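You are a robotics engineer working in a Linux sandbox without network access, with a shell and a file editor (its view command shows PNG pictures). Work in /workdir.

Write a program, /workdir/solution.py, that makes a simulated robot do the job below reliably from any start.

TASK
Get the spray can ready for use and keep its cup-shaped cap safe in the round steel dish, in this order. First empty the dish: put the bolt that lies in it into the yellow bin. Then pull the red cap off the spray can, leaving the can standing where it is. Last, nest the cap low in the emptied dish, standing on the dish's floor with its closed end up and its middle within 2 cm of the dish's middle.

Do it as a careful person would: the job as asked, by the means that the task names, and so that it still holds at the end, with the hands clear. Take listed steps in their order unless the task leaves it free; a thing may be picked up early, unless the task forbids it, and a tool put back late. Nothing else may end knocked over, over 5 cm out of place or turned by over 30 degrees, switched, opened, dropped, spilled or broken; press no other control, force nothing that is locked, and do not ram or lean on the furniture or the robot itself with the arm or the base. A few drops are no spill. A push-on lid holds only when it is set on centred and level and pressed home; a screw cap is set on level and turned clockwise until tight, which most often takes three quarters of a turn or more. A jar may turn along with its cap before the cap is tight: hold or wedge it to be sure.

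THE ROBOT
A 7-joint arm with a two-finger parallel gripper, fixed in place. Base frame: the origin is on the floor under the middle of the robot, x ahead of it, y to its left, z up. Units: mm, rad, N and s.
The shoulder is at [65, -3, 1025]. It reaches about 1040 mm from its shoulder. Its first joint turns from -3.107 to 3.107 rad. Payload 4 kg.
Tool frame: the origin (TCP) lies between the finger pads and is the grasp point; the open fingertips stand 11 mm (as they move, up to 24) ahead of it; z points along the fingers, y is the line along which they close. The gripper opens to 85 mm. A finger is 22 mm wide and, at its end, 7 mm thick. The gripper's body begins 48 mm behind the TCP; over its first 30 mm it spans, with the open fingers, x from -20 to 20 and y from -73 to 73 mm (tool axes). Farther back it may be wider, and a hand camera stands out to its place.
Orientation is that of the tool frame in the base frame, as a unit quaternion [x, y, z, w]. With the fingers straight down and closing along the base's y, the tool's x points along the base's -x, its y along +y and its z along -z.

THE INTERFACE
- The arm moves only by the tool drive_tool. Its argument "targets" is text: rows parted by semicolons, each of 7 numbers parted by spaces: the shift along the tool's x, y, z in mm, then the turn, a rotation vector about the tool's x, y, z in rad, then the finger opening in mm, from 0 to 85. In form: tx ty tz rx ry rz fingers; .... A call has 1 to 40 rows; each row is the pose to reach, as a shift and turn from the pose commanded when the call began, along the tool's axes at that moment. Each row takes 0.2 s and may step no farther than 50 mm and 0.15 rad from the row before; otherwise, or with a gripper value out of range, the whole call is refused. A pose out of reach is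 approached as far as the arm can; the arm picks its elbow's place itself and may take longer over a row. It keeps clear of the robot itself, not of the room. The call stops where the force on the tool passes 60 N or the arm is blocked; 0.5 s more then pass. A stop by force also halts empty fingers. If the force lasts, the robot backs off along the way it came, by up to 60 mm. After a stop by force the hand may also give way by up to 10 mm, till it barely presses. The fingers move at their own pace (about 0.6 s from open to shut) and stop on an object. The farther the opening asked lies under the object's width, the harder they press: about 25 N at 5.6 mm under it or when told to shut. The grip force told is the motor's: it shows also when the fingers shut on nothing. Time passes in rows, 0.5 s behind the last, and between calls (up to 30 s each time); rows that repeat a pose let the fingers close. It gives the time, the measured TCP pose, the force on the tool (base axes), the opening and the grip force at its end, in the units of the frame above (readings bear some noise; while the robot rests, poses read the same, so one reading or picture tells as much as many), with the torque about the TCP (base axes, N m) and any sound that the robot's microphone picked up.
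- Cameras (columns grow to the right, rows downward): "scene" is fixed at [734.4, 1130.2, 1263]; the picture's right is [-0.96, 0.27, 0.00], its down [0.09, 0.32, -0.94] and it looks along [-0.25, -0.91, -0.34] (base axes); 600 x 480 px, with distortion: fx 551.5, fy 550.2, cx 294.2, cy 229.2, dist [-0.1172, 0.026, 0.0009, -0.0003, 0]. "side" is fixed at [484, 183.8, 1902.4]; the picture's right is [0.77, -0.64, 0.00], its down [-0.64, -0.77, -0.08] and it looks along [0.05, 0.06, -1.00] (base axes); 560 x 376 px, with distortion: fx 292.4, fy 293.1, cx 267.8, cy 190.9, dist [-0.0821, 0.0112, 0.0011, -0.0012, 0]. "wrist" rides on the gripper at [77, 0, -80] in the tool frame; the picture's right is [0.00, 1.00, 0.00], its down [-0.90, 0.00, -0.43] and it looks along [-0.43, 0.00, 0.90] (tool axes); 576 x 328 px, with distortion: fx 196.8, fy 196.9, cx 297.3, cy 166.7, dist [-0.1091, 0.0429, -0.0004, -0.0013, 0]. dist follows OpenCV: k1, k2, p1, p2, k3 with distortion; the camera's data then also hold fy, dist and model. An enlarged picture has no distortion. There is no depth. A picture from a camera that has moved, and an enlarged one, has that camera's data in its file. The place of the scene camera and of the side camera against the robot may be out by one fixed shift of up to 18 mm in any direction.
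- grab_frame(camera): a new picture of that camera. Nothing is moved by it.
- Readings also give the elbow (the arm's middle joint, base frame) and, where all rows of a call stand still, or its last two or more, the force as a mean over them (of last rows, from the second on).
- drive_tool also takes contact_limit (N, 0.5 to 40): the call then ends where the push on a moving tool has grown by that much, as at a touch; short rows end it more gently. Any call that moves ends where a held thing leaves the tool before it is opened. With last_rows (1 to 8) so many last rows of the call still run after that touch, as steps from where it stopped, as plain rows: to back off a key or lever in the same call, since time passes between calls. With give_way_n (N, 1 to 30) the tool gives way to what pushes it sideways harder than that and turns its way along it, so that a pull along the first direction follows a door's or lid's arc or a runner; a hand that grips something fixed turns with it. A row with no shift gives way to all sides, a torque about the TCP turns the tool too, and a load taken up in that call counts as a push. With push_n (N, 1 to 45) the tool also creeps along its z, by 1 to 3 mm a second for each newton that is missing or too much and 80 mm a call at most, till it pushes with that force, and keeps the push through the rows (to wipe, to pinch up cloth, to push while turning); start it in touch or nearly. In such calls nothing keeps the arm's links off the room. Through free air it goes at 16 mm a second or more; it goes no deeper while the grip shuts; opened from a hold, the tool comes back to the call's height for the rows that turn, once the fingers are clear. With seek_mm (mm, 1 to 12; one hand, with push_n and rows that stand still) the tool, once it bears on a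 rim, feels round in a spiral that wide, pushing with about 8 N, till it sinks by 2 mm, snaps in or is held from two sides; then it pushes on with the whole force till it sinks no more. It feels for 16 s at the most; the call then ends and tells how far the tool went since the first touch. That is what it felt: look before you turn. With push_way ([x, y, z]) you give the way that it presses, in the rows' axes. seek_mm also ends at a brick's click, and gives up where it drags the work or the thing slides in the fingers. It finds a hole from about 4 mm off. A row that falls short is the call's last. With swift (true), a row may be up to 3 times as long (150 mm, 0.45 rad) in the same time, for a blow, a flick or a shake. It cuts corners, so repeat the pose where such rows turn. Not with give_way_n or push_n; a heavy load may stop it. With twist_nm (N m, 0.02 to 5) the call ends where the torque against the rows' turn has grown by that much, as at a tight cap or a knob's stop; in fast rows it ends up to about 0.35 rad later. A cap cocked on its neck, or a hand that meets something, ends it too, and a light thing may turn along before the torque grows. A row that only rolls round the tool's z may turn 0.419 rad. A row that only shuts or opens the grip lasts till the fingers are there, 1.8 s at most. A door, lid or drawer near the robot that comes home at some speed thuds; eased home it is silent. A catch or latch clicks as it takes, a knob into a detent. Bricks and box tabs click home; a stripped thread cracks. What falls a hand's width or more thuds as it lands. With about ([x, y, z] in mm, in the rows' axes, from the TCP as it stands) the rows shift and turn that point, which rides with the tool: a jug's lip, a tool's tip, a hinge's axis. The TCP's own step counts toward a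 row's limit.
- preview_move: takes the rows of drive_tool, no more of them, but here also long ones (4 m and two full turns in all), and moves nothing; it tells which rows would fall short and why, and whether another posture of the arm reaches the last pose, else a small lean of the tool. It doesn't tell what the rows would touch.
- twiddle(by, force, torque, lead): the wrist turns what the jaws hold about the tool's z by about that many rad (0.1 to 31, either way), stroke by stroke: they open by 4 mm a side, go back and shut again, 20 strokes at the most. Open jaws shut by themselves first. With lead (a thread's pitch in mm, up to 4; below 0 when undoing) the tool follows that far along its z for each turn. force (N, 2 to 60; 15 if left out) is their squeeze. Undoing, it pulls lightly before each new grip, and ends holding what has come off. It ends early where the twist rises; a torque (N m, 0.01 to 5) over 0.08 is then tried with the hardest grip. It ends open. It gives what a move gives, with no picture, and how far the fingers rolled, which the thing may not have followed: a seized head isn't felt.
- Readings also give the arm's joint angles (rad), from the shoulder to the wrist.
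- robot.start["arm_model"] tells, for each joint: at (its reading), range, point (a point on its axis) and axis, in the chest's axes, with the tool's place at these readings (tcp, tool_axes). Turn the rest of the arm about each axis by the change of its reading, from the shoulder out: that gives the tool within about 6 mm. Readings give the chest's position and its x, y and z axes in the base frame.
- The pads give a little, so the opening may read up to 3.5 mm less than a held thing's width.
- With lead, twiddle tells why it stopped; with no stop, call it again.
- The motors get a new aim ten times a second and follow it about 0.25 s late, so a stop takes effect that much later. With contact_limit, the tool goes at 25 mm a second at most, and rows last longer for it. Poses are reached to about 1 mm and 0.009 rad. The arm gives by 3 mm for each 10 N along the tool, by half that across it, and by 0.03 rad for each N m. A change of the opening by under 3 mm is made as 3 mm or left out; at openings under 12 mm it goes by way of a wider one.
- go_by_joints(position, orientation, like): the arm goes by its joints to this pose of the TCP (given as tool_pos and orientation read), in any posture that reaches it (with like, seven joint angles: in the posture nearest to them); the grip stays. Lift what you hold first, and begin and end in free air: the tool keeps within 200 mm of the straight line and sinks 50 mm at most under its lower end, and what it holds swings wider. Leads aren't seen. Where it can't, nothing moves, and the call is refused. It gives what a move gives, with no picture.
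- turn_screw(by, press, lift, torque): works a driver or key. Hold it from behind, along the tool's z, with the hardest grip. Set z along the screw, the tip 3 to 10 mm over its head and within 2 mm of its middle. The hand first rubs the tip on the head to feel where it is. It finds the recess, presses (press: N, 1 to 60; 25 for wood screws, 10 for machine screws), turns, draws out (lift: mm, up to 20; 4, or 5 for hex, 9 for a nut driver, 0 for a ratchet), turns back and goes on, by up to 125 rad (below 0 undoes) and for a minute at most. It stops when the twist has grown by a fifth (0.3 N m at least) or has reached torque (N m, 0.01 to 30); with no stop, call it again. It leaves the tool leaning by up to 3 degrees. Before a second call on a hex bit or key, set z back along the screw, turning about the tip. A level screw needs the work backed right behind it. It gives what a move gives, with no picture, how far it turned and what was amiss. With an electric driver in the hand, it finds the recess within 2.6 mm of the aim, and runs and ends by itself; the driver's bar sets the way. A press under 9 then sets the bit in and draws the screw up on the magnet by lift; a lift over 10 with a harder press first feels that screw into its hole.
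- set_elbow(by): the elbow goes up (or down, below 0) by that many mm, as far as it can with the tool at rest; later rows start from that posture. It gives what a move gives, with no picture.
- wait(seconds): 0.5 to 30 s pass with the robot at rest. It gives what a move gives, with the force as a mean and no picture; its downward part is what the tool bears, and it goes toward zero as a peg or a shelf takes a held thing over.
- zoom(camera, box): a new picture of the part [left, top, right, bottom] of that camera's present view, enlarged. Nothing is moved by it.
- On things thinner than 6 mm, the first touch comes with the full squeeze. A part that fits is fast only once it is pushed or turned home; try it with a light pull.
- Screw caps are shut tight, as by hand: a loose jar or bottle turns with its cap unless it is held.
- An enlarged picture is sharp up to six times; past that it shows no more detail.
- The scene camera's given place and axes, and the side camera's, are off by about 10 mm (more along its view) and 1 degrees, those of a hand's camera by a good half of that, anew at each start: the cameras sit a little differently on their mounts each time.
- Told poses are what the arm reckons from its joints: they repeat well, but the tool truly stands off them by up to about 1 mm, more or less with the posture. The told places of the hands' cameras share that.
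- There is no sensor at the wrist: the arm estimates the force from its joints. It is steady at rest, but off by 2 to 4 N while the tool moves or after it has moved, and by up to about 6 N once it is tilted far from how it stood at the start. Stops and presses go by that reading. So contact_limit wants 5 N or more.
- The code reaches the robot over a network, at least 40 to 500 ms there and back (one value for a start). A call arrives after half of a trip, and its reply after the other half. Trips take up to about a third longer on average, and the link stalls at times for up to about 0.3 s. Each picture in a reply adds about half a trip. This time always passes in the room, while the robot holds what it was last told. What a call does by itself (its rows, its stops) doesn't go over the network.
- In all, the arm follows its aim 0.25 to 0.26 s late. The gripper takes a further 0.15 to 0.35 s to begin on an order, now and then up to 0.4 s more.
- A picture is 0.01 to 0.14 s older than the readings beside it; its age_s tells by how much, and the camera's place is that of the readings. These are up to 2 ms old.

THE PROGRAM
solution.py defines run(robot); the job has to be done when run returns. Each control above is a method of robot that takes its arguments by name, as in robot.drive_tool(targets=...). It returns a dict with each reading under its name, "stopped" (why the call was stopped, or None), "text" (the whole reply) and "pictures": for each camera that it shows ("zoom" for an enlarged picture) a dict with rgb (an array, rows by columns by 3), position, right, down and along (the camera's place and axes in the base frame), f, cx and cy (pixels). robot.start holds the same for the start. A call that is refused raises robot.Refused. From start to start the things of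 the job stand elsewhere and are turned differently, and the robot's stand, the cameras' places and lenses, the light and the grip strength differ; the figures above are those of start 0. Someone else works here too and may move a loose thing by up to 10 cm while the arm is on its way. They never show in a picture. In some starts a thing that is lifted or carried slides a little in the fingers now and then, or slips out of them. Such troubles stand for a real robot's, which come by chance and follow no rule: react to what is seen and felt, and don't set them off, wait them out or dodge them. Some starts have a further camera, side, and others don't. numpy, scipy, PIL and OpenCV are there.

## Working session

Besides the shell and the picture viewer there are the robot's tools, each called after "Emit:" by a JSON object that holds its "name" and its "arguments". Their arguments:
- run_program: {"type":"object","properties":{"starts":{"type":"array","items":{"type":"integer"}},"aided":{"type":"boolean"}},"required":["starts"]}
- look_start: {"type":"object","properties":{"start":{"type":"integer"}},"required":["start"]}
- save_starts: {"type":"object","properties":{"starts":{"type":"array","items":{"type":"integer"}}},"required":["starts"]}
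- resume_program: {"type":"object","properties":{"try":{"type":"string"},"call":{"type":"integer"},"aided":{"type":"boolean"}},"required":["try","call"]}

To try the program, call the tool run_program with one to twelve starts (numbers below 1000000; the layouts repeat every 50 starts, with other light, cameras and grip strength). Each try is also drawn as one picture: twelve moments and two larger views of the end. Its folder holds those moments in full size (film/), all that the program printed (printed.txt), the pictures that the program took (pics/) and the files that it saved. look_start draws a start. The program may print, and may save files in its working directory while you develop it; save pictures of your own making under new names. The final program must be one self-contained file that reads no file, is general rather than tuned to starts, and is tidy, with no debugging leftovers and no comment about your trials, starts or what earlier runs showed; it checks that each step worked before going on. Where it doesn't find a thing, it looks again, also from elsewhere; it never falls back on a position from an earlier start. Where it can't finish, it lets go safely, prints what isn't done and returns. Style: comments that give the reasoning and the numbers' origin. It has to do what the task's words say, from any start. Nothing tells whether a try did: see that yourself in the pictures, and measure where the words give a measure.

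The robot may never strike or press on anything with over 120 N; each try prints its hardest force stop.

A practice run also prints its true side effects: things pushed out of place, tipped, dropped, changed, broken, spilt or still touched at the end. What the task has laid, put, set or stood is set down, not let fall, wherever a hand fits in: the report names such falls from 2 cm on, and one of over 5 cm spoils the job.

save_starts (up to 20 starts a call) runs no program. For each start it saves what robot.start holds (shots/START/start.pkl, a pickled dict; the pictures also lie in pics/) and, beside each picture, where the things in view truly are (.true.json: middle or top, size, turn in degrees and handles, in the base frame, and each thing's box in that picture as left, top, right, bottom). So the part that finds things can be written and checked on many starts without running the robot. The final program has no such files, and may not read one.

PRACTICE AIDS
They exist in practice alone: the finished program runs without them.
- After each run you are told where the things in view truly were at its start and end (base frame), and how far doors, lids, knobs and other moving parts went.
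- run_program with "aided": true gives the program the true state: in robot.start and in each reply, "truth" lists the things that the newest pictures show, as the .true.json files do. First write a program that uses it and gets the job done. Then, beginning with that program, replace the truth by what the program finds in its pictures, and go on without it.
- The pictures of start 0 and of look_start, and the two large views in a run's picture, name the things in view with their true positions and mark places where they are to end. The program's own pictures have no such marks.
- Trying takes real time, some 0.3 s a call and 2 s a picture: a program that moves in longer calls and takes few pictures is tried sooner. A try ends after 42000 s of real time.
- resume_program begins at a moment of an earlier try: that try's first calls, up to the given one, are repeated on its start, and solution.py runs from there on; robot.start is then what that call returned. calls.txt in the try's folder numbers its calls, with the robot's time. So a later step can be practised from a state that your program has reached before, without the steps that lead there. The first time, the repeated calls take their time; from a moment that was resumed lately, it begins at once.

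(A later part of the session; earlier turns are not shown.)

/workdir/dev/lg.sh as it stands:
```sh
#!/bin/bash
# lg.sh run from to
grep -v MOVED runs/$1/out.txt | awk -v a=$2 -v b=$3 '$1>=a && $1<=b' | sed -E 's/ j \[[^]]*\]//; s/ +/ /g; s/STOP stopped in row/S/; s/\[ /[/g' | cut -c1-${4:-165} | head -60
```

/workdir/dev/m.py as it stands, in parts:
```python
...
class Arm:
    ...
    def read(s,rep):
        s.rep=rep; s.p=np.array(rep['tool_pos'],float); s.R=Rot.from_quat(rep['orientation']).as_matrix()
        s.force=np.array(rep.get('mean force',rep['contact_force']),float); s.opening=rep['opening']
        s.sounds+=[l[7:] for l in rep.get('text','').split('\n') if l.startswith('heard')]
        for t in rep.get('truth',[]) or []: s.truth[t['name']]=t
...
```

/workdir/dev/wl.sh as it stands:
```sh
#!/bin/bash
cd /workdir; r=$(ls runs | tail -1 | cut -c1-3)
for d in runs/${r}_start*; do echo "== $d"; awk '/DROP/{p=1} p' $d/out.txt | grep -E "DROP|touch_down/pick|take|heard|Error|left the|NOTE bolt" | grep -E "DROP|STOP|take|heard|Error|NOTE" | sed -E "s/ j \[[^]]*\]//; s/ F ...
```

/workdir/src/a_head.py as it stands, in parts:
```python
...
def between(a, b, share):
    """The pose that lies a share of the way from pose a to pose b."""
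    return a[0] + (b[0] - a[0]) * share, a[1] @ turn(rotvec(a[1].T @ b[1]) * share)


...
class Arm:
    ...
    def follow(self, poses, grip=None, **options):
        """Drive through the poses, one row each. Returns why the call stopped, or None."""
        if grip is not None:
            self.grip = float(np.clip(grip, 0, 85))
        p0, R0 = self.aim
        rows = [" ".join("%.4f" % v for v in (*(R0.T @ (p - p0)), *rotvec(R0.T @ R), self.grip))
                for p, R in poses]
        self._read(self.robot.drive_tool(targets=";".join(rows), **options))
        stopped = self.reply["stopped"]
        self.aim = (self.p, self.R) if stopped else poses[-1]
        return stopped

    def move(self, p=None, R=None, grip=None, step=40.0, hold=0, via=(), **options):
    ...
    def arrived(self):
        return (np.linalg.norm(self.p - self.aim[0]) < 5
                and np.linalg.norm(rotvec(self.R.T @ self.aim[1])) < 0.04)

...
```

Emit:
{"name": "run_program", "arguments": {"starts": [8,13,15,16], "aided": true}}

```text
start 8: the program ran to its end; ended at 199 s after 111 calls; force stops 0; side effects: none; picture: runs/056_start8/film.png
truly, at the start (base frame, mm): bolt middle [535.0, 150.0, 803.0], turned -90.0 degrees; parts bin middle [490.0, -258.0, 842.0], turned 88.0 degrees; penetrating oil can middle [435.0, 371.0, 861.0], turned 149.0 degrees; lid middle [435.0, 371.0, 933.0], turned 149.0 degrees; parts dish top [535.0, 150.0, 794.0], turned -90.0 degrees
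truly, at the end (base frame, mm): bolt middle [472.0, -261.0, 793.0], turned -2.0 degrees; parts bin middle [490.0, -258.0, 843.0], turned 88.0 degrees; penetrating oil can middle [435.0, 371.0, 861.0], turned 149.0 degrees; lid middle [435.0, 371.0, 933.0], turned 149.0 degrees; parts dish top [523.0, 154.0, 794.0], turned -98.0 degrees; rear axle nut middle [470.0, -540.0, 784.0], turned -90.0 degrees; reflector bag middle [733.0, -364.0, 811.0], turned -90.0 degrees
truly, parts that move: spoke turns from -132 (shut) to 132 (open) degrees: 49.4 at the start, 49.4 to 49.4 on the way, 49.4 at the end; spoke turns from -132 (shut) to 132 (open) degrees: 6 at the start, 6 to 6 on the way, 6 at the end; spoke turns from -132 (shut) to 132 (open) degrees: 91.9 at the start, 91.9 to 91.9 on the way, 91.9 at the end; spoke turns from -132 (shut) to 132 (open) degrees: -37.3 at the start, -37.3 to -37.3 on the way, -37.3 at the end
Done: the bolt lies in the bin, the can stands open, and the cap is nested in the dish.

start 13: the program ran to its end; ended at 110 s after 52 calls; force stops 0; side effects: none; picture: runs/056_start13/film.png
truly, at the start (base frame, mm): bolt middle [535.0, 200.0, 803.0], turned -90.0 degrees; parts bin middle [557.0, -228.0, 842.0], turned -162.0 degrees; penetrating oil can middle [626.0, 531.0, 861.0], turned -45.0 degrees; lid middle [626.0, 531.0, 933.0], turned -45.0 degrees; parts dish top [535.0, 200.0, 794.0], turned -90.0 degrees
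truly, at the end (base frame, mm): bolt middle [577.0, -187.0, 791.0], turned 59.0 degrees; parts bin middle [557.0, -228.0, 843.0], turned -162.0 degrees; penetrating oil can middle [626.0, 531.0, 861.0], turned -45.0 degrees; lid middle [626.0, 531.0, 933.0], turned -45.0 degrees; parts dish top [535.0, 200.0, 794.0], turned -90.0 degrees; reflector bag middle [732.0, -314.0, 811.0], turned -90.0 degrees; rear axle nut middle [470.0, -490.0, 784.0], turned -90.0 degrees; front axle nut middle [480.0, -525.0, 784.0], turned -90.0 degrees; spoke key middle [600.0, -500.0, 784.0], turned -80.0 degrees
Done: the bolt lies in the bin, the can stands open, and the cap is nested in the dish.

start 15: the program ran to its end; ended at 240 s after 130 calls; force stops 0; side effects: none; picture: runs/056_start15/film.png
truly, at the start (base frame, mm): bolt middle [535.0, 200.0, 803.0], turned -90.0 degrees; parts bin middle [567.0, -282.0, 842.0], turned -5.0 degrees; penetrating oil can middle [508.0, 618.0, 861.0], turned 97.0 degrees; lid middle [508.0, 618.0, 933.0], turned 97.0 degrees; parts dish top [535.0, 200.0, 794.0], turned -90.0 degrees
truly, at the end (base frame, mm): bolt middle [569.0, -301.0, 793.0], turned 84.0 degrees; parts bin middle [567.0, -282.0, 843.0], turned -5.0 degrees; penetrating oil can middle [508.0, 618.0, 861.0], turned 97.0 degrees; lid middle [508.0, 618.0, 933.0], turned 97.0 degrees; parts dish top [537.0, 194.0, 794.0], turned -85.0 degrees; reflector bag middle [732.0, -314.0, 811.0], turned -90.0 degrees; rear axle nut middle [470.0, -490.0, 784.0], turned -90.0 degrees; spoke key middle [600.0, -500.0, 784.0], turned -80.0 degrees; front axle nut middle [480.0, -525.0, 784.0], turned -90.0 degrees; spanner middle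 [530.0, -600.0, 784.0], turned -8.0 degrees
Done: the bolt lies in the bin, the can stands open, and the cap is nested in the dish.

start 16: the program ran to its end; ended at 168 s after 98 calls; force stops 0; side effects: none; picture: runs/056_start16/film.png
truly, at the start (base frame, mm): bolt middle [535.0, 200.0, 803.0], turned -90.0 degrees; parts bin middle [516.0, -317.0, 842.0], turned 102.0 degrees; penetrating oil can middle [575.0, 588.0, 861.0], turned 72.0 degrees; lid middle [575.0, 588.0, 933.0], turned 72.0 degrees; parts dish top [535.0, 200.0, 794.0], turned -90.0 degrees
truly, at the end (base frame, mm): bolt middle [498.0, -321.0, 793.0], turned -168.0 degrees; parts bin middle [516.0, -317.0, 843.0], turned 102.0 degrees; penetrating oil can middle [575.0, 588.0, 861.0], turned 72.0 degrees; lid middle [575.0, 588.0, 933.0], turned 72.0 degrees; parts dish top [535.0, 200.0, 794.0], turned -90.0 degrees; rear axle nut middle [470.0, -490.0, 784.0], turned -90.0 degrees; front axle nut middle [480.0, -525.0, 784.0], turned -90.0 degrees; reflector bag middle [732.0, -314.0, 811.0], turned -90.0 degrees; spoke key middle [600.0, -500.0, 784.0], turned -80.0 degrees; spanner middle [530.0, -600.0, 784.0], turned -8.0 degrees
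Done: the bolt lies in the bin, the can stands open, and the cap is nested in the dish.
```

```bash
cd /workdir; dev/wl.sh 34
```

```text
== runs/056_start13
 DROP wall 16 0 [473.9 90.1 822. ];22 47s _lay2/empty_dish [535.5 201.2 855. ] o 0.0 23.2 b [548, 197, 802]/60 S; ~2.28; ~2.12; ~2.14;35 76s td [545. 197.1 816] o 34.8 0.6 b [548, 197, 802]/60 S;37 80s take [545. 197.3 819. ] o 9.6 29.5 b [547, 197, 802]/60 ;46 100s touch_down/lay_bolt_in_bin [ 549.5 -208.4 882] o 0.0 24.0 b [577, -187, 792]/59 S; ~2.34; ~2.34;
== runs/056_start15
 DROP wall 2 0 [467.4 303.8 822. ]; DROP pushed [498.0, 261.0, 789] gap 2.0; ~1.27; ~0.69; ~0.65; ~1.83; ~2.09; ~0.36; ~0.99; ~0.7; ~0.65; ~1.74; ~2.08; ~0.36;88 164s td [492.9 266.5 795] o 78.5 0.2 b [498, 261, 789]/0 S;90 167s take [493.2 266.9 802] o 57.7 41.8 b [497, 261, 789]/0 ; ~2.07; ~1.84; ~2.03;110 201s td [540.2 192. 817] o 34.3 0.2 b [541, 193, 802]/0 S;112 204s take [540.2 192.2 819] o 9.6 41.5 b [541, 192, 803]/3 ; ~2.4; ~2.6;
== runs/056_start16
 DROP wall 16 0 [475.4 88.6 822. ]; DROP pushed [492.0, 124.0, 789] gap 16.0; ~2.47; ~2.61; ~0.83; ~2.35; ~2.5; ~0.96;56 103s td [493.8 123.2 793] o 78.5 0.6 b [492, 124, 789]/0 S;58 106s take [493.5 122.9 801] o 57.5 37.3 b [493, 123, 789]/1 ; ~2.02; ~1.74; ~2.09;78 138s td [533.9 199.7 818. ] o 34.3 0.0 b [534, 199, 803]/0 S;80 140s take [534. 199.8 819] o 9.5 38.2 b [534, 200, 803]/0 ; ~2.29; ~2.3;
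== runs/056_start8
 DROP wall 2 0 [617.2 55.1 822. ]; DROP pushed [582.0, 91.0, 789] gap 5.0; ~1.89; ~2.05; ~2.5;47 98s td [586.1 90.9 810] o 78.0 0.0 b [583, 90, 789]/0 S;48 99s td [584.7 90.2 793] o 78.0 0.2 b [583, 90, 789]/0 S;50 102s take [585.2 90.9 801. ] o 57.3 26.1 b [584, 92, 789]/0 ; ~1.92; ~1.72; ~2.16;70 137s td [540.2 155.1 816] o 34.5 0.0 b [537, 153, 802]/0 S;72 140s take [540.4 155. 818] o 9.7 31.7 b [538, 152, 803]/0 ;77 148s carry/lay_bolt_in_bin [509.2 -26.3 949] o 0.0 22.8 b [438, -43, 803]/163 heard: thud S; ~2.36; ~2.38; ~2.47;90 169s td [414.5 -97.5 802] o 33.6 0.1 b [415, -98, 787]/13 S;92 172s take [414.9 -98.2 805] o 9.9 31.9 b [415, -99, 787]/12 ; ~2.3; ~2.23;
```

```bash
cd /workdir; ./mk see "SEED=2;WALL='bin';DS=(2,8,18)\n$(cat dev/x_wall.py)"
```

```text
(no output)
```

Emit:
{"name": "run_program", "arguments": {"starts": [1,3,9,10,12,17], "aided": true}}

```text
start 1: the program ran to its end; ended at 187 s after 99 calls; force stops 0; side effects: none; picture: runs/057_start1/film.png
truly, at the start (base frame, mm): bolt middle [535.0, 150.0, 803.0], turned -90.0 degrees; parts bin middle [462.0, -274.0, 842.0], turned 1.0 degrees; penetrating oil can middle [466.0, 323.0, 861.0], turned 41.0 degrees; lid middle [466.0, 323.0, 933.0], turned 41.0 degrees; parts dish top [535.0, 150.0, 794.0], turned -90.0 degrees
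truly, at the end (base frame, mm): bolt middle [461.0, -253.0, 793.0], turned 90.0 degrees; parts bin middle [461.0, -279.0, 843.0], turned 1.0 degrees; penetrating oil can middle [466.0, 323.0, 861.0], turned 41.0 degrees; lid middle [466.0, 323.0, 933.0], turned 41.0 degrees; parts dish top [535.0, 150.0, 794.0], turned -90.0 degrees; rear axle nut middle [470.0, -540.0, 784.0], turned -90.0 degrees; reflector bag middle [733.0, -364.0, 811.0], turned -90.0 degrees
Done: the bolt lies in the bin, the can stands open, and the cap is nested in the dish.

start 3: the program ran to its end; ended at 191 s after 109 calls; force stops 0; side effects: none; picture: runs/057_start3/film.png
truly, at the start (base frame, mm): bolt middle [535.0, 150.0, 803.0], turned -90.0 degrees; parts bin middle [500.0, -91.0, 842.0], turned 98.0 degrees; penetrating oil can middle [511.0, 511.0, 861.0], turned 131.0 degrees; lid middle [511.0, 511.0, 933.0], turned 131.0 degrees; parts dish top [535.0, 150.0, 794.0], turned -90.0 degrees; steel parts dish middle [535.0, 150.0, 801.0], turned -90.0 degrees
truly, at the end (base frame, mm): bolt middle [482.0, -98.0, 793.0], turned 5.0 degrees; parts bin middle [500.0, -97.0, 843.0], turned 96.0 degrees; penetrating oil can middle [511.0, 511.0, 861.0], turned 131.0 degrees; lid middle [511.0, 511.0, 933.0], turned 131.0 degrees; parts dish top [535.0, 150.0, 794.0], turned -90.0 degrees; steel parts dish middle [535.0, 150.0, 801.0], turned -90.0 degrees
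Done: the bolt lies in the bin, the can stands open, and the cap is nested in the dish.

start 9: the program ran to its end; ended at 214 s after 99 calls; force stops 0; side effects: none; picture: runs/057_start9/film.png
truly, at the start (base frame, mm): bolt middle [535.0, 150.0, 803.0], turned -90.0 degrees; parts bin middle [493.0, -266.0, 842.0], turned -17.0 degrees; penetrating oil can middle [483.0, 449.0, 861.0], turned -56.0 degrees; lid middle [483.0, 449.0, 933.0], turned -56.0 degrees; parts dish top [535.0, 150.0, 794.0], turned -90.0 degrees; steel parts dish middle [535.0, 150.0, 801.0], turned -90.0 degrees
truly, at the end (base frame, mm): bolt middle [486.0, -285.0, 793.0], turned -108.0 degrees; parts bin middle [493.0, -266.0, 843.0], turned -17.0 degrees; penetrating oil can middle [483.0, 449.0, 861.0], turned -56.0 degrees; lid middle [483.0, 449.0, 933.0], turned -56.0 degrees; parts dish top [535.0, 150.0, 794.0], turned -90.0 degrees; rear axle nut middle [470.0, -540.0, 784.0], turned -90.0 degrees; reflector bag middle [732.0, -364.0, 811.0], turned -90.0 degrees; front axle nut middle [480.0, -575.0, 784.0], turned -90.0 degrees; spoke key middle [600.0, -550.0, 784.0], turned -80.0 degrees
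Trouble: the arm does not reach the place
Done: the bolt lies in the bin, the can stands open, and the cap is nested in the dish.

start 10: the program ran to its end; ended at 156 s after 97 calls; force stops 0; side effects: none; picture: runs/057_start10/film.png
truly, at the start (base frame, mm): bolt middle [535.0, 200.0, 803.0], turned -90.0 degrees; parts bin middle [522.0, -173.0, 842.0], turned -145.0 degrees; penetrating oil can middle [529.0, 543.0, 861.0], turned -2.0 degrees; lid middle [529.0, 543.0, 933.0], turned -2.0 degrees; parts dish top [535.0, 200.0, 794.0], turned -90.0 degrees; steel parts dish middle [535.0, 200.0, 801.0], turned -90.0 degrees
truly, at the end (base frame, mm): bolt middle [512.0, -156.0, 793.0], turned 124.0 degrees; parts bin middle [522.0, -173.0, 843.0], turned -145.0 degrees; penetrating oil can middle [529.0, 543.0, 861.0], turned -2.0 degrees; lid middle [529.0, 543.0, 933.0], turned -2.0 degrees; parts dish top [535.0, 200.0, 794.0], turned -90.0 degrees; reflector bag middle [732.0, -314.0, 811.0], turned -90.0 degrees; steel parts dish middle [535.0, 200.0, 801.0], turned -90.0 degrees; rear axle nut middle [470.0, -490.0, 784.0], turned -90.0 degrees
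truly, parts that move: spoke turns from -132 (shut) to 132 (open) degrees: 6 at the start, 6 to 6 on the way, 6 at the end
Trouble: the arm does not reach the place
Done: the bolt lies in the bin, the can stands open, and the cap is nested in the dish.

start 12: the program ran to its end; ended at 118 s after 69 calls; force stops 2, the hardest at 149 N; side effects: empty bin was pushed out of place; picture: runs/057_start12/film.png
truly, at the start (base frame, mm): bolt middle [485.0, 200.0, 803.0], turned -90.0 degrees; parts bin middle [478.0, -120.0, 842.0], turned 89.0 degrees; penetrating oil can middle [480.0, 498.0, 861.0], turned -9.0 degrees; lid middle [480.0, 498.0, 933.0], turned -9.0 degrees; parts dish top [485.0, 200.0, 794.0], turned -90.0 degrees; steel parts dish middle [485.0, 200.0, 801.0], turned -90.0 degrees
truly, at the end (base frame, mm): bolt middle [445.0, -261.0, 791.0], turned -125.0 degrees; parts bin middle [428.0, -296.0, 842.0], turned 41.0 degrees; penetrating oil can middle [480.0, 498.0, 861.0], turned -9.0 degrees; lid middle [480.0, 498.0, 933.0], turned -9.0 degrees; parts dish top [485.0, 200.0, 794.0], turned -90.0 degrees; rear axle nut middle [420.0, -490.0, 784.0], turned -90.0 degrees; front axle nut middle [430.0, -525.0, 784.0], turned -90.0 degrees; reflector bag middle [682.0, -314.0, 811.0], turned -90.0 degrees; spoke key middle [550.0, -500.0, 784.0], turned -80.0 degrees
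Trouble: the arm does not reach the place
Done: the bolt lies in the bin, the can stands open, and the cap is nested in the dish.

start 17: the program ran to its end; ended at 206 s after 109 calls; force stops 0; side effects: none; picture: runs/057_start17/film.png
truly, at the start (base frame, mm): bolt middle [485.0, 200.0, 803.0], turned -90.0 degrees; parts bin middle [451.0, -134.0, 842.0], turned 40.0 degrees; penetrating oil can middle [505.0, 426.0, 861.0], turned -76.0 degrees; lid middle [505.0, 426.0, 933.0], turned -76.0 degrees; parts dish top [485.0, 200.0, 794.0], turned -90.0 degrees
truly, at the end (base frame, mm): bolt middle [436.0, -121.0, 792.0], turned 134.0 degrees; parts bin middle [451.0, -134.0, 843.0], turned 40.0 degrees; penetrating oil can middle [505.0, 426.0, 861.0], turned -76.0 degrees; lid middle [505.0, 426.0, 933.0], turned -76.0 degrees; parts dish top [485.0, 200.0, 794.0], turned -90.0 degrees; steel parts dish middle [485.0, 200.0, 801.0], turned -90.0 degrees
truly, parts that move: spoke turns from -132 (shut) to 132 (open) degrees: 6 at the start, 6 to 6 on the way, 6 at the end; spoke turns from -132 (shut) to 132 (open) degrees: 49.4 at the start, 49.4 to 49.4 on the way, 49.4 at the end; spoke turns from -132 (shut) to 132 (open) degrees: 91.9 at the start, 91.9 to 91.9 on the way, 91.9 at the end; spoke turns from -132 (shut) to 132 (open) degrees: -37.3 at the start, -37.3 to -37.3 on the way, -37.3 at the end
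Done: the bolt lies in the bin, the can stands open, and the cap is nested in the dish.
```

```bash
cd /workdir; dev/wl.sh 26
```

```text
== runs/057_start1
 DROP wall 8 44 [455.7 -72.8 780. ]; DROP pushed [457.0, -149.0, 789] gap 9.0; ~2.45; ~2.49; ~0.32; ~2.44; ~2.45; ~0.34;56 110s td [ 461. -144.9 799] o 69.6 3.0 b [457, -149, 789]/0 S;57 111s pick_bolt/empty_dish [ 460.3 -146.1 803] o 78.0 0.0 b [457, -149, 789]/0 S;59 114s take [ 461.1 -144.4 805] o 57.1 21.7 b [461, -150, 789]/0 ; ~2.11; ~1.95; ~1.87;79 153s td [540.3 142.7 817] o 33.6 0.0 b [538, 144, 803]/0 S;81 156s take [539.7 142.4 819] o 9.6 26.9 b [537, 143, 803]/0 ; ~2.41; ~2.59;
== runs/057_start10
 DROP wall 2 8 [655.7 -82.6 780. ]; ~0.73; ~0.73; ~0.76; ~1.08; ~0.55; ~0.75; ~1.11; ~2.46; ~2.4; ~2.37;77 127s td [654.5 -81.8 802] o 33.9 0.3 b [654, -79, 789]/0 S;79 129s take [654.6 -81.9 804] o 9.8 35.8 b [653, -80, 789]/1 ; ~2.2; ~2.08;
== runs/057_start12
 DROP wall 18 115 [ 471.7 -279.9 780. ]; DROP pushed [454.0, -250.0, 791] gap 55.0; ~2.07; ~2.19; ~2.14;46 87s td [ 454.4 -253.5 843] o 33.6 0.0 b [450, -255, 791]/60 S;48 89s td [ 454.4 -252.2 832] o 33.6 0.1 b [447, -258, 791]/60 S; ~0.83; ~0.81; ~2.09; ~2.04;
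== runs/057_start17
 DROP wall 18 38 [571.6 -31.1 780. ]; DROP pushed [523.0, -71.0, 789] gap 22.0; ~2.36; ~2.38; ~2.53;47 96s td [529.4 -69.3 799] o 69.5 2.8 b [523, -71, 789]/0 S;49 100s take [528.4 -69. 803] o 57.6 20.5 b [524, -72, 789]/0 ; ~2.13; ~1.82; ~2.34;69 139s td [478.3 193.7 817. ] o 34.1 0.4 b [479, 195, 802]/0 S;71 142s take [478.2 193.9 819] o 9.6 23.1 b [479, 195, 803]/1 ;76 149s carry/lay_bolt_in_bin [476.4 189.6 950] o 0.0 18.3 b [461, 180, 802]/60 heard: thud S; ~2.22; ~1.83; ~1.87;89 173s td [459.8 180.3 817. ] o 33.5 0.1 b [461, 180, 802]/60 S;91 176s take [459.7 179.9 819] o 9.6 22.3 b [460, 178, 802]/63 ; ~2.02; ~2.15;
== runs/057_start3
 DROP wall 18 99 [ 518.4 -248.6 780. ]; DROP pushed [512.0, -185.0, 789] gap 21.0; ~2.41; ~2.46; ~2.62;61 118s td [ 510.7 -191.1 797. ] o 78.4 0.0 b [512, -185, 789]/0 S;63 121s take [ 510.5 -191.5 803] o 57.1 42.1 b [510, -185, 789]/0 ; ~2.39; ~1.99; ~2.03;83 158s td [527. 156.7 816] o 34.4 0.1 b [531, 156, 802]/0 S;85 160s take [527.2 156.8 819] o 9.5 42.2 b [531, 156, 803]/0 ; ~2.31; ~2.28;
== runs/057_start9
 DROP wall 18 108 [550.8 -72.4 780. ]; DROP pushed [532.0, -135.0, 789] gap 20.0; ~2.42; ~2.5; ~2.54;47 108s td [ 535.1 -131.6 799] o 69.6 2.4 b [532, -135, 789]/0 S;49 112s take [ 535.1 -131.3 802] o 57.7 25.6 b [533, -137, 789]/1 ; ~1.87; ~1.79; ~2.07;79 172s td [530.9 145.3 817. ] o 34.5 0.0 b [531, 145, 803]/0 S;81 175s take [530.9 145.4 819. ] o 9.6 25.1 b [532, 146, 803]/0 ; ~2.44; ~2.64;
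```

```bash
cd /workdir; dev/lg.sh 057_start12 21 37 150 | sed -E 's/ b \[.*\]\/[0-9]+//'; for s in 9 10; do echo == $s; n=$(grep -m1 let_go runs/057_start$s/out.txt | cut -d' ' -f1); awk -v a=$((n-3)) -v b=$n '$1>=a && $1<=b' runs/057_start$s/out.txt | sed -E 's/ +/ /g; s/ [bl] \[.*\]\/[0-9]+//' | cut -c1-170; done
```

```text
21 39s pick_bolt/empty_dish [487.2 195.7 849.6] F [1.2 -0.3 -1.2] o 9.4 32.9 
22 40s _lay2/empty_dish [486.9 195.1 929.8] F [-0.7 -0.3 -1.1] o 9.4 32.9 
23 44s _lay2/empty_dish [473.5 -280.2 929.5] F [-0.5 0. -1. ] o 9.4 32.2 
24 46s _lay2/empty_dish [476.5 -278.2 931.1] F [-1.6 -1.2 0.4] o 9.4 33.0 S 3: the force on the tool passed its limit at 
25 47s touch_down/_lay2 [478.6 -277.1 929. ] F [-1.7 -0.9 -1.1] o 9.4 32.8 S 1: the force on the tool changed by as much a
26 48s touch_down/_lay2 [478.6 -276.8 929. ] F [-0.7 -0.2 -0.6] o 9.4 32.8 S 1: the force on the tool changed by as much a
27 49s _lay2/empty_dish [478.4 -278.2 929.9] F [-0.3 -0.8 -2.1] o 9.4 33.4 
28 51s fingers/_lay2 [478.1 -278.6 929.9] F [-0.6 -1.1 -1.7] o 25.2 0.7 
29 52s rise/_lay2 [477.3 -278.3 1041.2] F [0.2 0.6 -1.7] o 25.2 0.1 
30 58s swing/_lay2 [471.5 -320. 1040.8] F [-0.2 0.7 -0.5] o 25.2 0.1 
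31 58s swing/_lay2 [470.5 -319.7 1041.3] F [0.2 0.6 -0.2] o 25.2 0.1 
32 60s _lay2/empty_dish [474.9 -327.5 856.3] F [1.1 2.8 29.2] o 14.0 0.1 
33 61s _lay2/empty_dish [468.7 -322.4 815.3] F [-0.4 1.1 -0.6] o 14.0 0.1 S 1: the force on the tool passed its limit at 
34 65s _lay2/empty_dish [474.6 -239.6 813. ] F [0. -2.6 7.7] o 14.0 0.5 
35 66s _lay2/empty_dish [475.7 -278.4 834.6] F [0.6 2.8 0.2] o 14.0 0.1 
36 68s rise/_lay2 [474. -281.4 1042.6] F [0.4 1.4 -1.5] o 14.0 0.1 
37 72s swing/stand_over [402.1 -233. 1049.6] F [-0.8 -0.8 0.3] o 14.0 0.1 
== 9
54 121s carry/set_in_dish [533. 150.6 867.4] F [ 0.9 0.4 -0.6] o 57.7 25.7 j [ 0.4 0.9 -0.1 1.2 0.3 1.4 0.6] 
55 123s touch_down/set_in_dish [533.1 150.7 847.4] F [ 0.9 0.8 -0.1] o 57.7 25.1 j [ 0.4 0.9 -0.1 1.2 0.3 1.4 0.6] 
56 126s touch_down/set_in_dish [532.9 150.1 816.8] F [0.6 1.3 0.7] o 57.7 25.6 j [ 0.4 0.9 -0.1 1.3 0.4 1.3 0.5] STOP stopped in row 9: the force on the tool changed by a
57 127s set_in_dish/let_go [532.8 150.2 817.7] F [ 1.1 0.9 -0.4] o 57.7 25.2 j [ 0.4 0.9 -0.1 1.3 0.4 1.3 0.5] 
== 10
34 67s _lay2/empty_dish [ 485.8 -124.7 1009.7] F [-0.3 -0.3 2.4] o 14.0 0.1 j [ 0.2 0.7 0.4 1.2 0.2 1.7 -2.3] 
35 70s _lay2/empty_dish [ 407.9 -111.1 1193.2] F [ 0.4 -1. 0.7] o 14.0 0.0 j [ 0.5 0.6 1.1 1. 0.1 2.1 -1.9] 
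36 70s rise/_lay2 [ 407.9 -111.2 1194.1] F [ 0.2 -0.7 0.7] o 14.0 0.1 j [ 0.6 0.6 1.2 1. 0. 2.1 -1.9] 
37 72s fingers/let_go [ 407.9 -111.2 1194.1] F [ 0.1 -0.8 0.7] o 30.0 0.1 j [ 0.6 0.6 1.2 1. 0. 2.1 -1.9] 
```

```bash
cd /workdir; awk '$1>=49 && $1<=54' runs/057_start9/out.txt | sed -E 's/ +/ /g' | cut -c1-200; awk '$1>=23 && $1<=24' runs/057_start12/out.txt | sed -E 's/ +/ /g' | cut -c1-260
```

```text
49 112s fingers/take [ 535.1 -131.3 802.9] F [ 1.9 1.2 -0.3] o 57.7 25.6 j [-0. 0.8 0. 1.6 0.5 1. 0.9] b [533, -137, 789]/1 
50 113s pick_bolt/empty_dish [ 539.5 -116.8 833.9] F [ 1.5 -0.5 -1.2] o 57.7 25.5 j [0. 0.8 0. 1.5 0.5 1.1 0.9] b [538, -122, 820]/1 
51 115s carry/set_in_dish [ 539.8 -116.5 909.9] F [ 1.5 0.8 -1.7] o 57.7 25.4 j [ 0. 0.7 -0. 1.4 0.4 1.2 1. ] b [538, -122, 896]/1 
52 119s carry/set_in_dish [532.9 150.9 867.2] F [ 0.9 0.3 -0.6] o 57.7 25.4 j [ 0.4 0.9 -0.1 1.2 0.3 1.4 0.6] b [531, 146, 853]/1 
53 120s carry/set_in_dish [533. 150.6 867.5] F [ 0.9 0.4 -0.6] o 57.7 25.8 j [ 0.4 0.9 -0.1 1.2 0.3 1.4 0.6] l [483, 449, 933]/0 c [483, 449, 861]/0 
54 121s carry/set_in_dish [533. 150.6 867.4] F [ 0.9 0.4 -0.6] o 57.7 25.7 j [ 0.4 0.9 -0.1 1.2 0.3 1.4 0.6] l [483, 449, 933]/0 c [483, 449, 861]/0 
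23 44s _lay2/empty_dish [ 473.5 -280.2 929.5] F [-0.5 0. -1. ] o 9.4 32.2 j [-0.3 0.6 0.5 1.5 -0.3 1.1 0.8] b [478, -280, 913]/1 
24 46s _lay2/empty_dish [ 476.5 -278.2 931.1] F [-1.6 -1.2 0.4] o 9.4 33.0 j [-0.4 0.6 0.4 1.5 -0.3 1.1 0.8] b [482, -278, 915]/3 STOP stopped in row 3: the force on the tool passed its limit at 
```

```bash
cd /workdir; awk '$1>=46 && $1<=48' runs/057_start9/out.txt | sed -E 's/ +/ /g; s/ j \[[^]]*\]//' | cut -c1-200; sed -n 46,50p runs/057_start9/calls.txt | cut -c1-330; grep -n "stopped" dev/*.py e?.py | head -3; grep -rhoE "stopped in row [0-9]+: [^\"]{0,220}" runs/00*/printed.txt runs/01*/printed.txt 2>/dev/null | sed -E 's/row [0-9]+//' | sort | uniq -c | sort -rn | head -4
```

```text
46 106s touch_down/pick_bolt [ 540.1 -117.3 826.2] F [1.9 1.7 0.2] o 78.3 0.0 b [532, -135, 789]/0 
47 108s touch_down/pick_bolt [ 535.1 -131.6 799.4] F [1.8 1.5 6.5] o 69.6 2.4 b [532, -135, 789]/0 STOP stopped in row 9: the force on the tool changed by as much a
48 110s pick_bolt/empty_dish [ 534.9 -131.3 802.9] F [ 1.9 0.9 -0.6] o 78.3 0.0 b [532, -135, 789]/0 
46 105.6 s drive_tool
47 108.4 s drive_tool
48 109.5 s drive_tool
49 111.6 s drive_tool
50 113.1 s drive_tool
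dev/m.py:25:        s.cp,s.cR=(s.p,s.R) if s.rep['stopped'] else poses[-1]
dev/m.py:26:        return s.rep['stopped']
dev/p1.py:24:        log(tag,'dp',(a.p-P0)@B,'rv',np.round(1000*rotvec(a.R@R0.T)@B),'F',a.force@B,'T %.2f'%(np.array(a.rep['wrist_torque'])@fw),'tl',L['tilt'],K['tilt'],'z',L['centre'][2],K['centre'][2],'o',a.opening,a.sounds,(a.rep['stopped'] or '')[:40])
     16 stopped in : the force on the tool changed by as much as was asked; the commanded pose now lies on the row's line, as far along as the tool got [] None
      2 stopped in : the held thing left the tool; the commanded pose is now the measured one [] None
      1 stopped in : the force on the tool passed its limit at 95 N (the readings are from after the stop); the commanded pose is now the measured one [] None
      1 stopped in : the force on the tool passed its limit at 94 N (the readings are from after the stop); the commanded pose is now the measured one [] None
```

```bash
cd /workdir; python - <<'EOF'
s=open('src/a_head.py').read()
s=s.replace('''        self.aim = (self.p, self.R) if stopped else poses[-1]
        return stopped
''','''        if not stopped:
            self.aim = poses[-1]
        elif "row's line" in stopped:   # after a touch, the robot's aim stays on the way it was going
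            way = poses[-1][0] - p0
            self.aim = between(self.aim, poses[-1], (self.p - p0) @ way / max(way @ way, 1.0))
        else:
            self.aim = self.p, self.R
        return stopped
''').replace("np.linalg.norm(self.p - self.aim[0]) < 5\n","np.linalg.norm(self.p - self.aim[0]) < 8\n")
open('src/a_head.py','w').write(s)
EOF
./mk see ""; grep -n "arm.p + UP\|arm.p, " src/d_job.py | cut -c1-140
```

```text
32:        return View(reply["pictures"]["zoom"], arm.p, arm.R, arm.opening, self.mount, self.cast)
183:            arm.go(at(arm.p, DISH_RIM + 55))
185:        arm.move(arm.p + UP)
198:                arm.touch_down(at(arm.p, LEDGE + 25))
200:        arm.move(in_reach(at(arm.p, max(arm.p[2], HIGH)), arm.R))
298:            arm.move(arm.p + UP * (1.5 + finger_depth(R, width) - finger_depth(R, opening)))
326:        self.carry(in_reach(at(arm.p, DISH_RIM + 50), R), R, 30)
333:                    arm.move(arm.p + UP)
335:                    arm.go(at(arm.p, above))
337:                arm.go(at(arm.p, above))
540:        if apart(arm.p, p) < 5:
```

Emit:
{"name": "run_program", "arguments": {"starts": [22,26,30,31,32,33,34,35,36,37,38,39], "aided": true}}

```text
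start 22: the program ran to its end; ended at 582 s after 306 calls; force stops 0; side effects: none; picture: runs/058_start22/film.png
truly, at the start (base frame, mm): bolt middle [585.0, 250.0, 803.0], turned -90.0 degrees; parts bin middle [551.0, -226.0, 842.0], turned 62.0 degrees; penetrating oil can middle [610.0, 418.0, 861.0], turned -14.0 degrees; lid middle [610.0, 418.0, 933.0], turned -14.0 degrees; parts dish top [585.0, 250.0, 794.0], turned -90.0 degrees
truly, at the end (base frame, mm): bolt middle [605.0, 200.0, 816.0], turned -58.0 degrees; parts bin middle [551.0, -226.0, 842.0], turned 62.0 degrees; penetrating oil can middle [620.0, 439.0, 861.0], turned -16.0 degrees; lid middle [620.0, 439.0, 933.0], turned -16.0 degrees; parts dish top [585.0, 250.0, 794.0], turned -90.0 degrees; steel parts dish middle [585.0, 250.0, 801.0], turned -90.0 degrees
Trouble: the arm does not reach the place
Trouble: the arm does not reach the place
Trouble: the arm does not reach the place
Not done: the bolt is not in the bin; the cap is not off the can; the cap is not nested in the dish

start 26: the program ran to its end; ended at 282 s after 170 calls; force stops 0; side effects: none; picture: runs/058_start26/film.png
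truly, at the start (base frame, mm): bolt middle [585.0, 250.0, 803.0], turned -90.0 degrees; parts bin middle [609.0, -110.0, 842.0], turned 165.0 degrees; penetrating oil can middle [579.0, 586.0, 861.0], turned -57.0 degrees; lid middle [579.0, 586.0, 933.0], turned -57.0 degrees; parts dish top [585.0, 250.0, 794.0], turned -90.0 degrees
truly, at the end (base frame, mm): bolt middle [608.0, -126.0, 790.0], turned 73.0 degrees; parts bin middle [609.0, -110.0, 843.0], turned 165.0 degrees; penetrating oil can middle [579.0, 587.0, 861.0], turned -60.0 degrees; lid middle [591.0, 254.0, 817.0], turned -73.0 degrees; parts dish top [585.0, 249.0, 794.0], turned -90.0 degrees; steel parts dish middle [585.0, 249.0, 801.0], turned -90.0 degrees
Done: the bolt lies in the bin, the can stands open, and the cap is nested in the dish.

start 30: the program ran to its end; ended at 155 s after 84 calls; force stops 0; side effects: none; picture: runs/058_start30/film.png
truly, at the start (base frame, mm): bolt middle [585.0, 200.0, 803.0], turned -90.0 degrees; parts bin middle [623.0, -140.0, 842.0], turned -174.0 degrees; penetrating oil can middle [525.0, 395.0, 861.0], turned -141.0 degrees; lid middle [525.0, 395.0, 933.0], turned -141.0 degrees; parts dish top [585.0, 200.0, 794.0], turned -90.0 degrees
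truly, at the end (base frame, mm): bolt middle [623.0, -118.0, 793.0], turned 95.0 degrees; parts bin middle [623.0, -140.0, 843.0], turned -174.0 degrees; penetrating oil can middle [528.0, 392.0, 861.0], turned -141.0 degrees; lid middle [593.0, 201.0, 817.0], turned -143.0 degrees; parts dish top [585.0, 200.0, 794.0], turned -90.0 degrees; steel parts dish middle [585.0, 200.0, 801.0], turned -90.0 degrees
Done: the bolt lies in the bin, the can stands open, and the cap is nested in the dish.

start 31: the program ran to its end; ended at 374 s after 281 calls; force stops 0; side effects: bolt bin bolt1 on the floor; picture: runs/058_start31/film.png
truly, at the start (base frame, mm): bolt middle [535.0, 200.0, 803.0], turned -90.0 degrees; parts bin middle [489.0, -282.0, 842.0], turned 169.0 degrees; penetrating oil can middle [443.0, 618.0, 861.0], turned -163.0 degrees; lid middle [443.0, 618.0, 933.0], turned -163.0 degrees; parts dish top [535.0, 200.0, 794.0], turned -90.0 degrees
truly, at the end (base frame, mm): bolt middle [210.0, -189.0, 8.0], turned -114.0 degrees; parts bin middle [489.0, -282.0, 842.0], turned 169.0 degrees; penetrating oil can middle [443.0, 618.0, 861.0], turned -163.0 degrees; lid middle [443.0, 618.0, 933.0], turned -163.0 degrees; parts dish top [535.0, 200.0, 794.0], turned -90.0 degrees; reflector bag middle [732.0, -314.0, 811.0], turned -90.0 degrees; spoke key middle [600.0, -500.0, 784.0], turned -80.0 degrees; rear axle nut middle [470.0, -490.0, 784.0], turned -90.0 degrees; front axle nut middle [480.0, -525.0, 784.0], turned -90.0 degrees; spanner middle [530.0, -600.0, 784.0], turned -8.0 degrees; black wrapped seat post middle [890.0, -482.0, 798.0], turned -90.0 degrees; black wrapped seat post middle [904.0,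 -457.0, 798.0], turned -90.0 degrees; wrapped seat post middle [933.0, -361.0, 796.0], turned -90.0 degrees; sponge middle [470.0, -720.0, 796.0]; green parts bag middle [937.0, -280.0, 811.0], turned -90.0 degrees
Trouble: the bolt was not found
Trouble: the bolt was not found
Trouble: the bolt was not found
Not done: the bolt is not in the bin; the cap is not off the can; the cap is not nested in the dish

start 32: the program ran to its end; ended at 141 s after 77 calls; force stops 0; side effects: none; picture: runs/058_start32/film.png
truly, at the start (base frame, mm): bolt middle [585.0, 200.0, 803.0], turned -90.0 degrees; parts bin middle [576.0, -203.0, 842.0], turned -121.0 degrees; penetrating oil can middle [659.0, 440.0, 861.0], turned 174.0 degrees; lid middle [659.0, 440.0, 933.0], turned 174.0 degrees; parts dish top [585.0, 200.0, 794.0], turned -90.0 degrees; steel parts dish middle [585.0, 200.0, 801.0], turned -90.0 degrees
truly, at the end (base frame, mm): bolt middle [536.0, -140.0, 789.0], turned 157.0 degrees; parts bin middle [576.0, -203.0, 843.0], turned -121.0 degrees; penetrating oil can middle [659.0, 442.0, 861.0], turned 174.0 degrees; lid middle [593.0, 202.0, 817.0], turned 171.0 degrees; parts dish top [585.0, 200.0, 794.0], turned -90.0 degrees; steel parts dish middle [585.0, 200.0, 801.0], turned -90.0 degrees
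Done: the bolt lies in the bin, the can stands open, and the cap is nested in the dish.

start 33: the program ran to its end; ended at 144 s after 83 calls; force stops 0; side effects: none; picture: runs/058_start33/film.png
truly, at the start (base frame, mm): bolt middle [535.0, 200.0, 803.0], turned -90.0 degrees; parts bin middle [501.0, -107.0, 842.0], turned -144.0 degrees; penetrating oil can middle [533.0, 452.0, 861.0], turned 114.0 degrees; lid middle [533.0, 452.0, 933.0], turned 114.0 degrees; parts dish top [535.0, 200.0, 794.0], turned -90.0 degrees
truly, at the end (base frame, mm): bolt middle [487.0, -89.0, 793.0], turned 125.0 degrees; parts bin middle [501.0, -107.0, 843.0], turned -144.0 degrees; penetrating oil can middle [535.0, 450.0, 861.0], turned 113.0 degrees; lid middle [542.0, 202.0, 817.0], turned 97.0 degrees; parts dish top [535.0, 200.0, 794.0], turned -90.0 degrees; steel parts dish middle [535.0, 200.0, 801.0], turned -90.0 degrees
Done: the bolt lies in the bin, the can stands open, and the cap is nested in the dish.

start 34: the program ran to its end; ended at 150 s after 83 calls; force stops 0; side effects: none; picture: runs/058_start34/film.png
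truly, at the start (base frame, mm): bolt middle [485.0, 200.0, 803.0], turned -90.0 degrees; parts bin middle [468.0, -274.0, 842.0], turned -3.0 degrees; penetrating oil can middle [574.0, 453.0, 861.0], turned 156.0 degrees; lid middle [574.0, 453.0, 933.0], turned 156.0 degrees; parts dish top [485.0, 200.0, 794.0], turned -90.0 degrees
truly, at the end (base frame, mm): bolt middle [467.0, -296.0, 793.0], turned -94.0 degrees; parts bin middle [468.0, -274.0, 843.0], turned -3.0 degrees; penetrating oil can middle [575.0, 453.0, 861.0], turned 153.0 degrees; lid middle [486.0, 196.0, 817.0], turned 112.0 degrees; parts dish top [485.0, 200.0, 794.0], turned -90.0 degrees; steel parts dish middle [485.0, 200.0, 801.0], turned -90.0 degrees
Done: the bolt lies in the bin, the can stands open, and the cap is nested in the dish.

start 35: the program ran to its end; ended at 155 s after 83 calls; force stops 0; side effects: none; picture: runs/058_start35/film.png
truly, at the start (base frame, mm): bolt middle [485.0, 200.0, 803.0], turned -90.0 degrees; parts bin middle [476.0, -111.0, 842.0], turned -109.0 degrees; penetrating oil can middle [443.0, 389.0, 861.0], turned -88.0 degrees; lid middle [443.0, 389.0, 933.0], turned -88.0 degrees; parts dish top [485.0, 200.0, 794.0], turned -90.0 degrees; steel parts dish middle [485.0, 200.0, 801.0], turned -90.0 degrees
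truly, at the end (base frame, mm): bolt middle [455.0, -103.0, 793.0], turned 160.0 degrees; parts bin middle [476.0, -111.0, 843.0], turned -109.0 degrees; penetrating oil can middle [443.0, 390.0, 861.0], turned -91.0 degrees; lid middle [490.0, 200.0, 817.0], turned -40.0 degrees; parts dish top [485.0, 200.0, 794.0], turned -90.0 degrees; steel parts dish middle [485.0, 200.0, 801.0], turned -90.0 degrees
Done: the bolt lies in the bin, the can stands open, and the cap is nested in the dish.

start 36: the program ran to its end; ended at 183 s after 103 calls; force stops 0; side effects: none; picture: runs/058_start36/film.png
truly, at the start (base frame, mm): bolt middle [535.0, 250.0, 803.0], turned -90.0 degrees; parts bin middle [496.0, -3.0, 842.0], turned 106.0 degrees; penetrating oil can middle [435.0, 679.0, 861.0], turned 50.0 degrees; lid middle [435.0, 679.0, 933.0], turned 50.0 degrees; parts dish top [535.0, 250.0, 794.0], turned -90.0 degrees
truly, at the end (base frame, mm): bolt middle [477.0, -7.0, 790.0], turned -166.0 degrees; parts bin middle [496.0, -3.0, 843.0], turned 106.0 degrees; penetrating oil can middle [439.0, 680.0, 861.0], turned 45.0 degrees; lid middle [534.0, 251.0, 817.0], turned 55.0 degrees; parts dish top [535.0, 250.0, 794.0], turned -90.0 degrees; steel parts dish middle [535.0, 250.0, 801.0], turned -90.0 degrees
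Done: the bolt lies in the bin, the can stands open, and the cap is nested in the dish.

start 37: the program ran to its end; ended at 146 s after 83 calls; force stops 0; side effects: none; picture: runs/058_start37/film.png
truly, at the start (base frame, mm): bolt middle [485.0, 200.0, 803.0], turned -90.0 degrees; parts bin middle [450.0, -147.0, 842.0], turned -42.0 degrees; penetrating oil can middle [613.0, 605.0, 861.0], turned 133.0 degrees; lid middle [613.0, 605.0, 933.0], turned 133.0 degrees; parts dish top [485.0, 200.0, 794.0], turned -90.0 degrees; steel parts dish middle [485.0, 200.0, 801.0], turned -90.0 degrees
truly, at the end (base frame, mm): bolt middle [433.0, -161.0, 793.0], turned -134.0 degrees; parts bin middle [450.0, -147.0, 843.0], turned -42.0 degrees; penetrating oil can middle [612.0, 608.0, 861.0], turned 132.0 degrees; lid middle [483.0, 206.0, 817.0], turned -177.0 degrees; parts dish top [485.0, 200.0, 794.0], turned -90.0 degrees; steel parts dish middle [485.0, 200.0, 801.0], turned -90.0 degrees
Done: the bolt lies in the bin, the can stands open, and the cap is nested in the dish.

start 38: the program ran to its end; ended at 135 s after 91 calls; force stops 0; side effects: none; picture: runs/058_start38/film.png
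truly, at the start (base frame, mm): bolt middle [485.0, 150.0, 803.0], turned -90.0 degrees; parts bin middle [438.0, -136.0, 842.0], turned 165.0 degrees; penetrating oil can middle [563.0, 462.0, 861.0], turned 39.0 degrees; lid middle [563.0, 462.0, 933.0], turned 39.0 degrees; parts dish top [485.0, 150.0, 794.0], turned -90.0 degrees
truly, at the end (base frame, mm): bolt middle [405.0, -169.0, 789.0], turned -77.0 degrees; parts bin middle [438.0, -136.0, 843.0], turned 165.0 degrees; penetrating oil can middle [564.0, 458.0, 861.0], turned 38.0 degrees; lid middle [490.0, 150.0, 817.0], turned -22.0 degrees; parts dish top [485.0, 150.0, 794.0], turned -90.0 degrees; steel parts dish middle [485.0, 150.0, 801.0], turned -90.0 degrees
Done: the bolt lies in the bin, the can stands open, and the cap is nested in the dish.

start 39: the program ran to its end; ended at 147 s after 83 calls; force stops 0; side effects: none; picture: runs/058_start39/film.png
truly, at the start (base frame, mm): bolt middle [585.0, 200.0, 803.0], turned -90.0 degrees; parts bin middle [572.0, -247.0, 842.0], turned -16.0 degrees; penetrating oil can middle [504.0, 558.0, 861.0], turned 68.0 degrees; lid middle [504.0, 558.0, 933.0], turned 68.0 degrees; parts dish top [585.0, 200.0, 794.0], turned -90.0 degrees; steel parts dish middle [585.0, 200.0, 801.0], turned -90.0 degrees
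truly, at the end (base frame, mm): bolt middle [566.0, -266.0, 793.0], turned -107.0 degrees; parts bin middle [572.0, -247.0, 843.0], turned -16.0 degrees; penetrating oil can middle [506.0, 557.0, 861.0], turned 68.0 degrees; lid middle [590.0, 202.0, 817.0], turned 74.0 degrees; parts dish top [585.0, 200.0, 794.0], turned -90.0 degrees; steel parts dish middle [585.0, 200.0, 801.0], turned -90.0 degrees
Done: the bolt lies in the bin, the can stands open, and the cap is nested in the dish.
```

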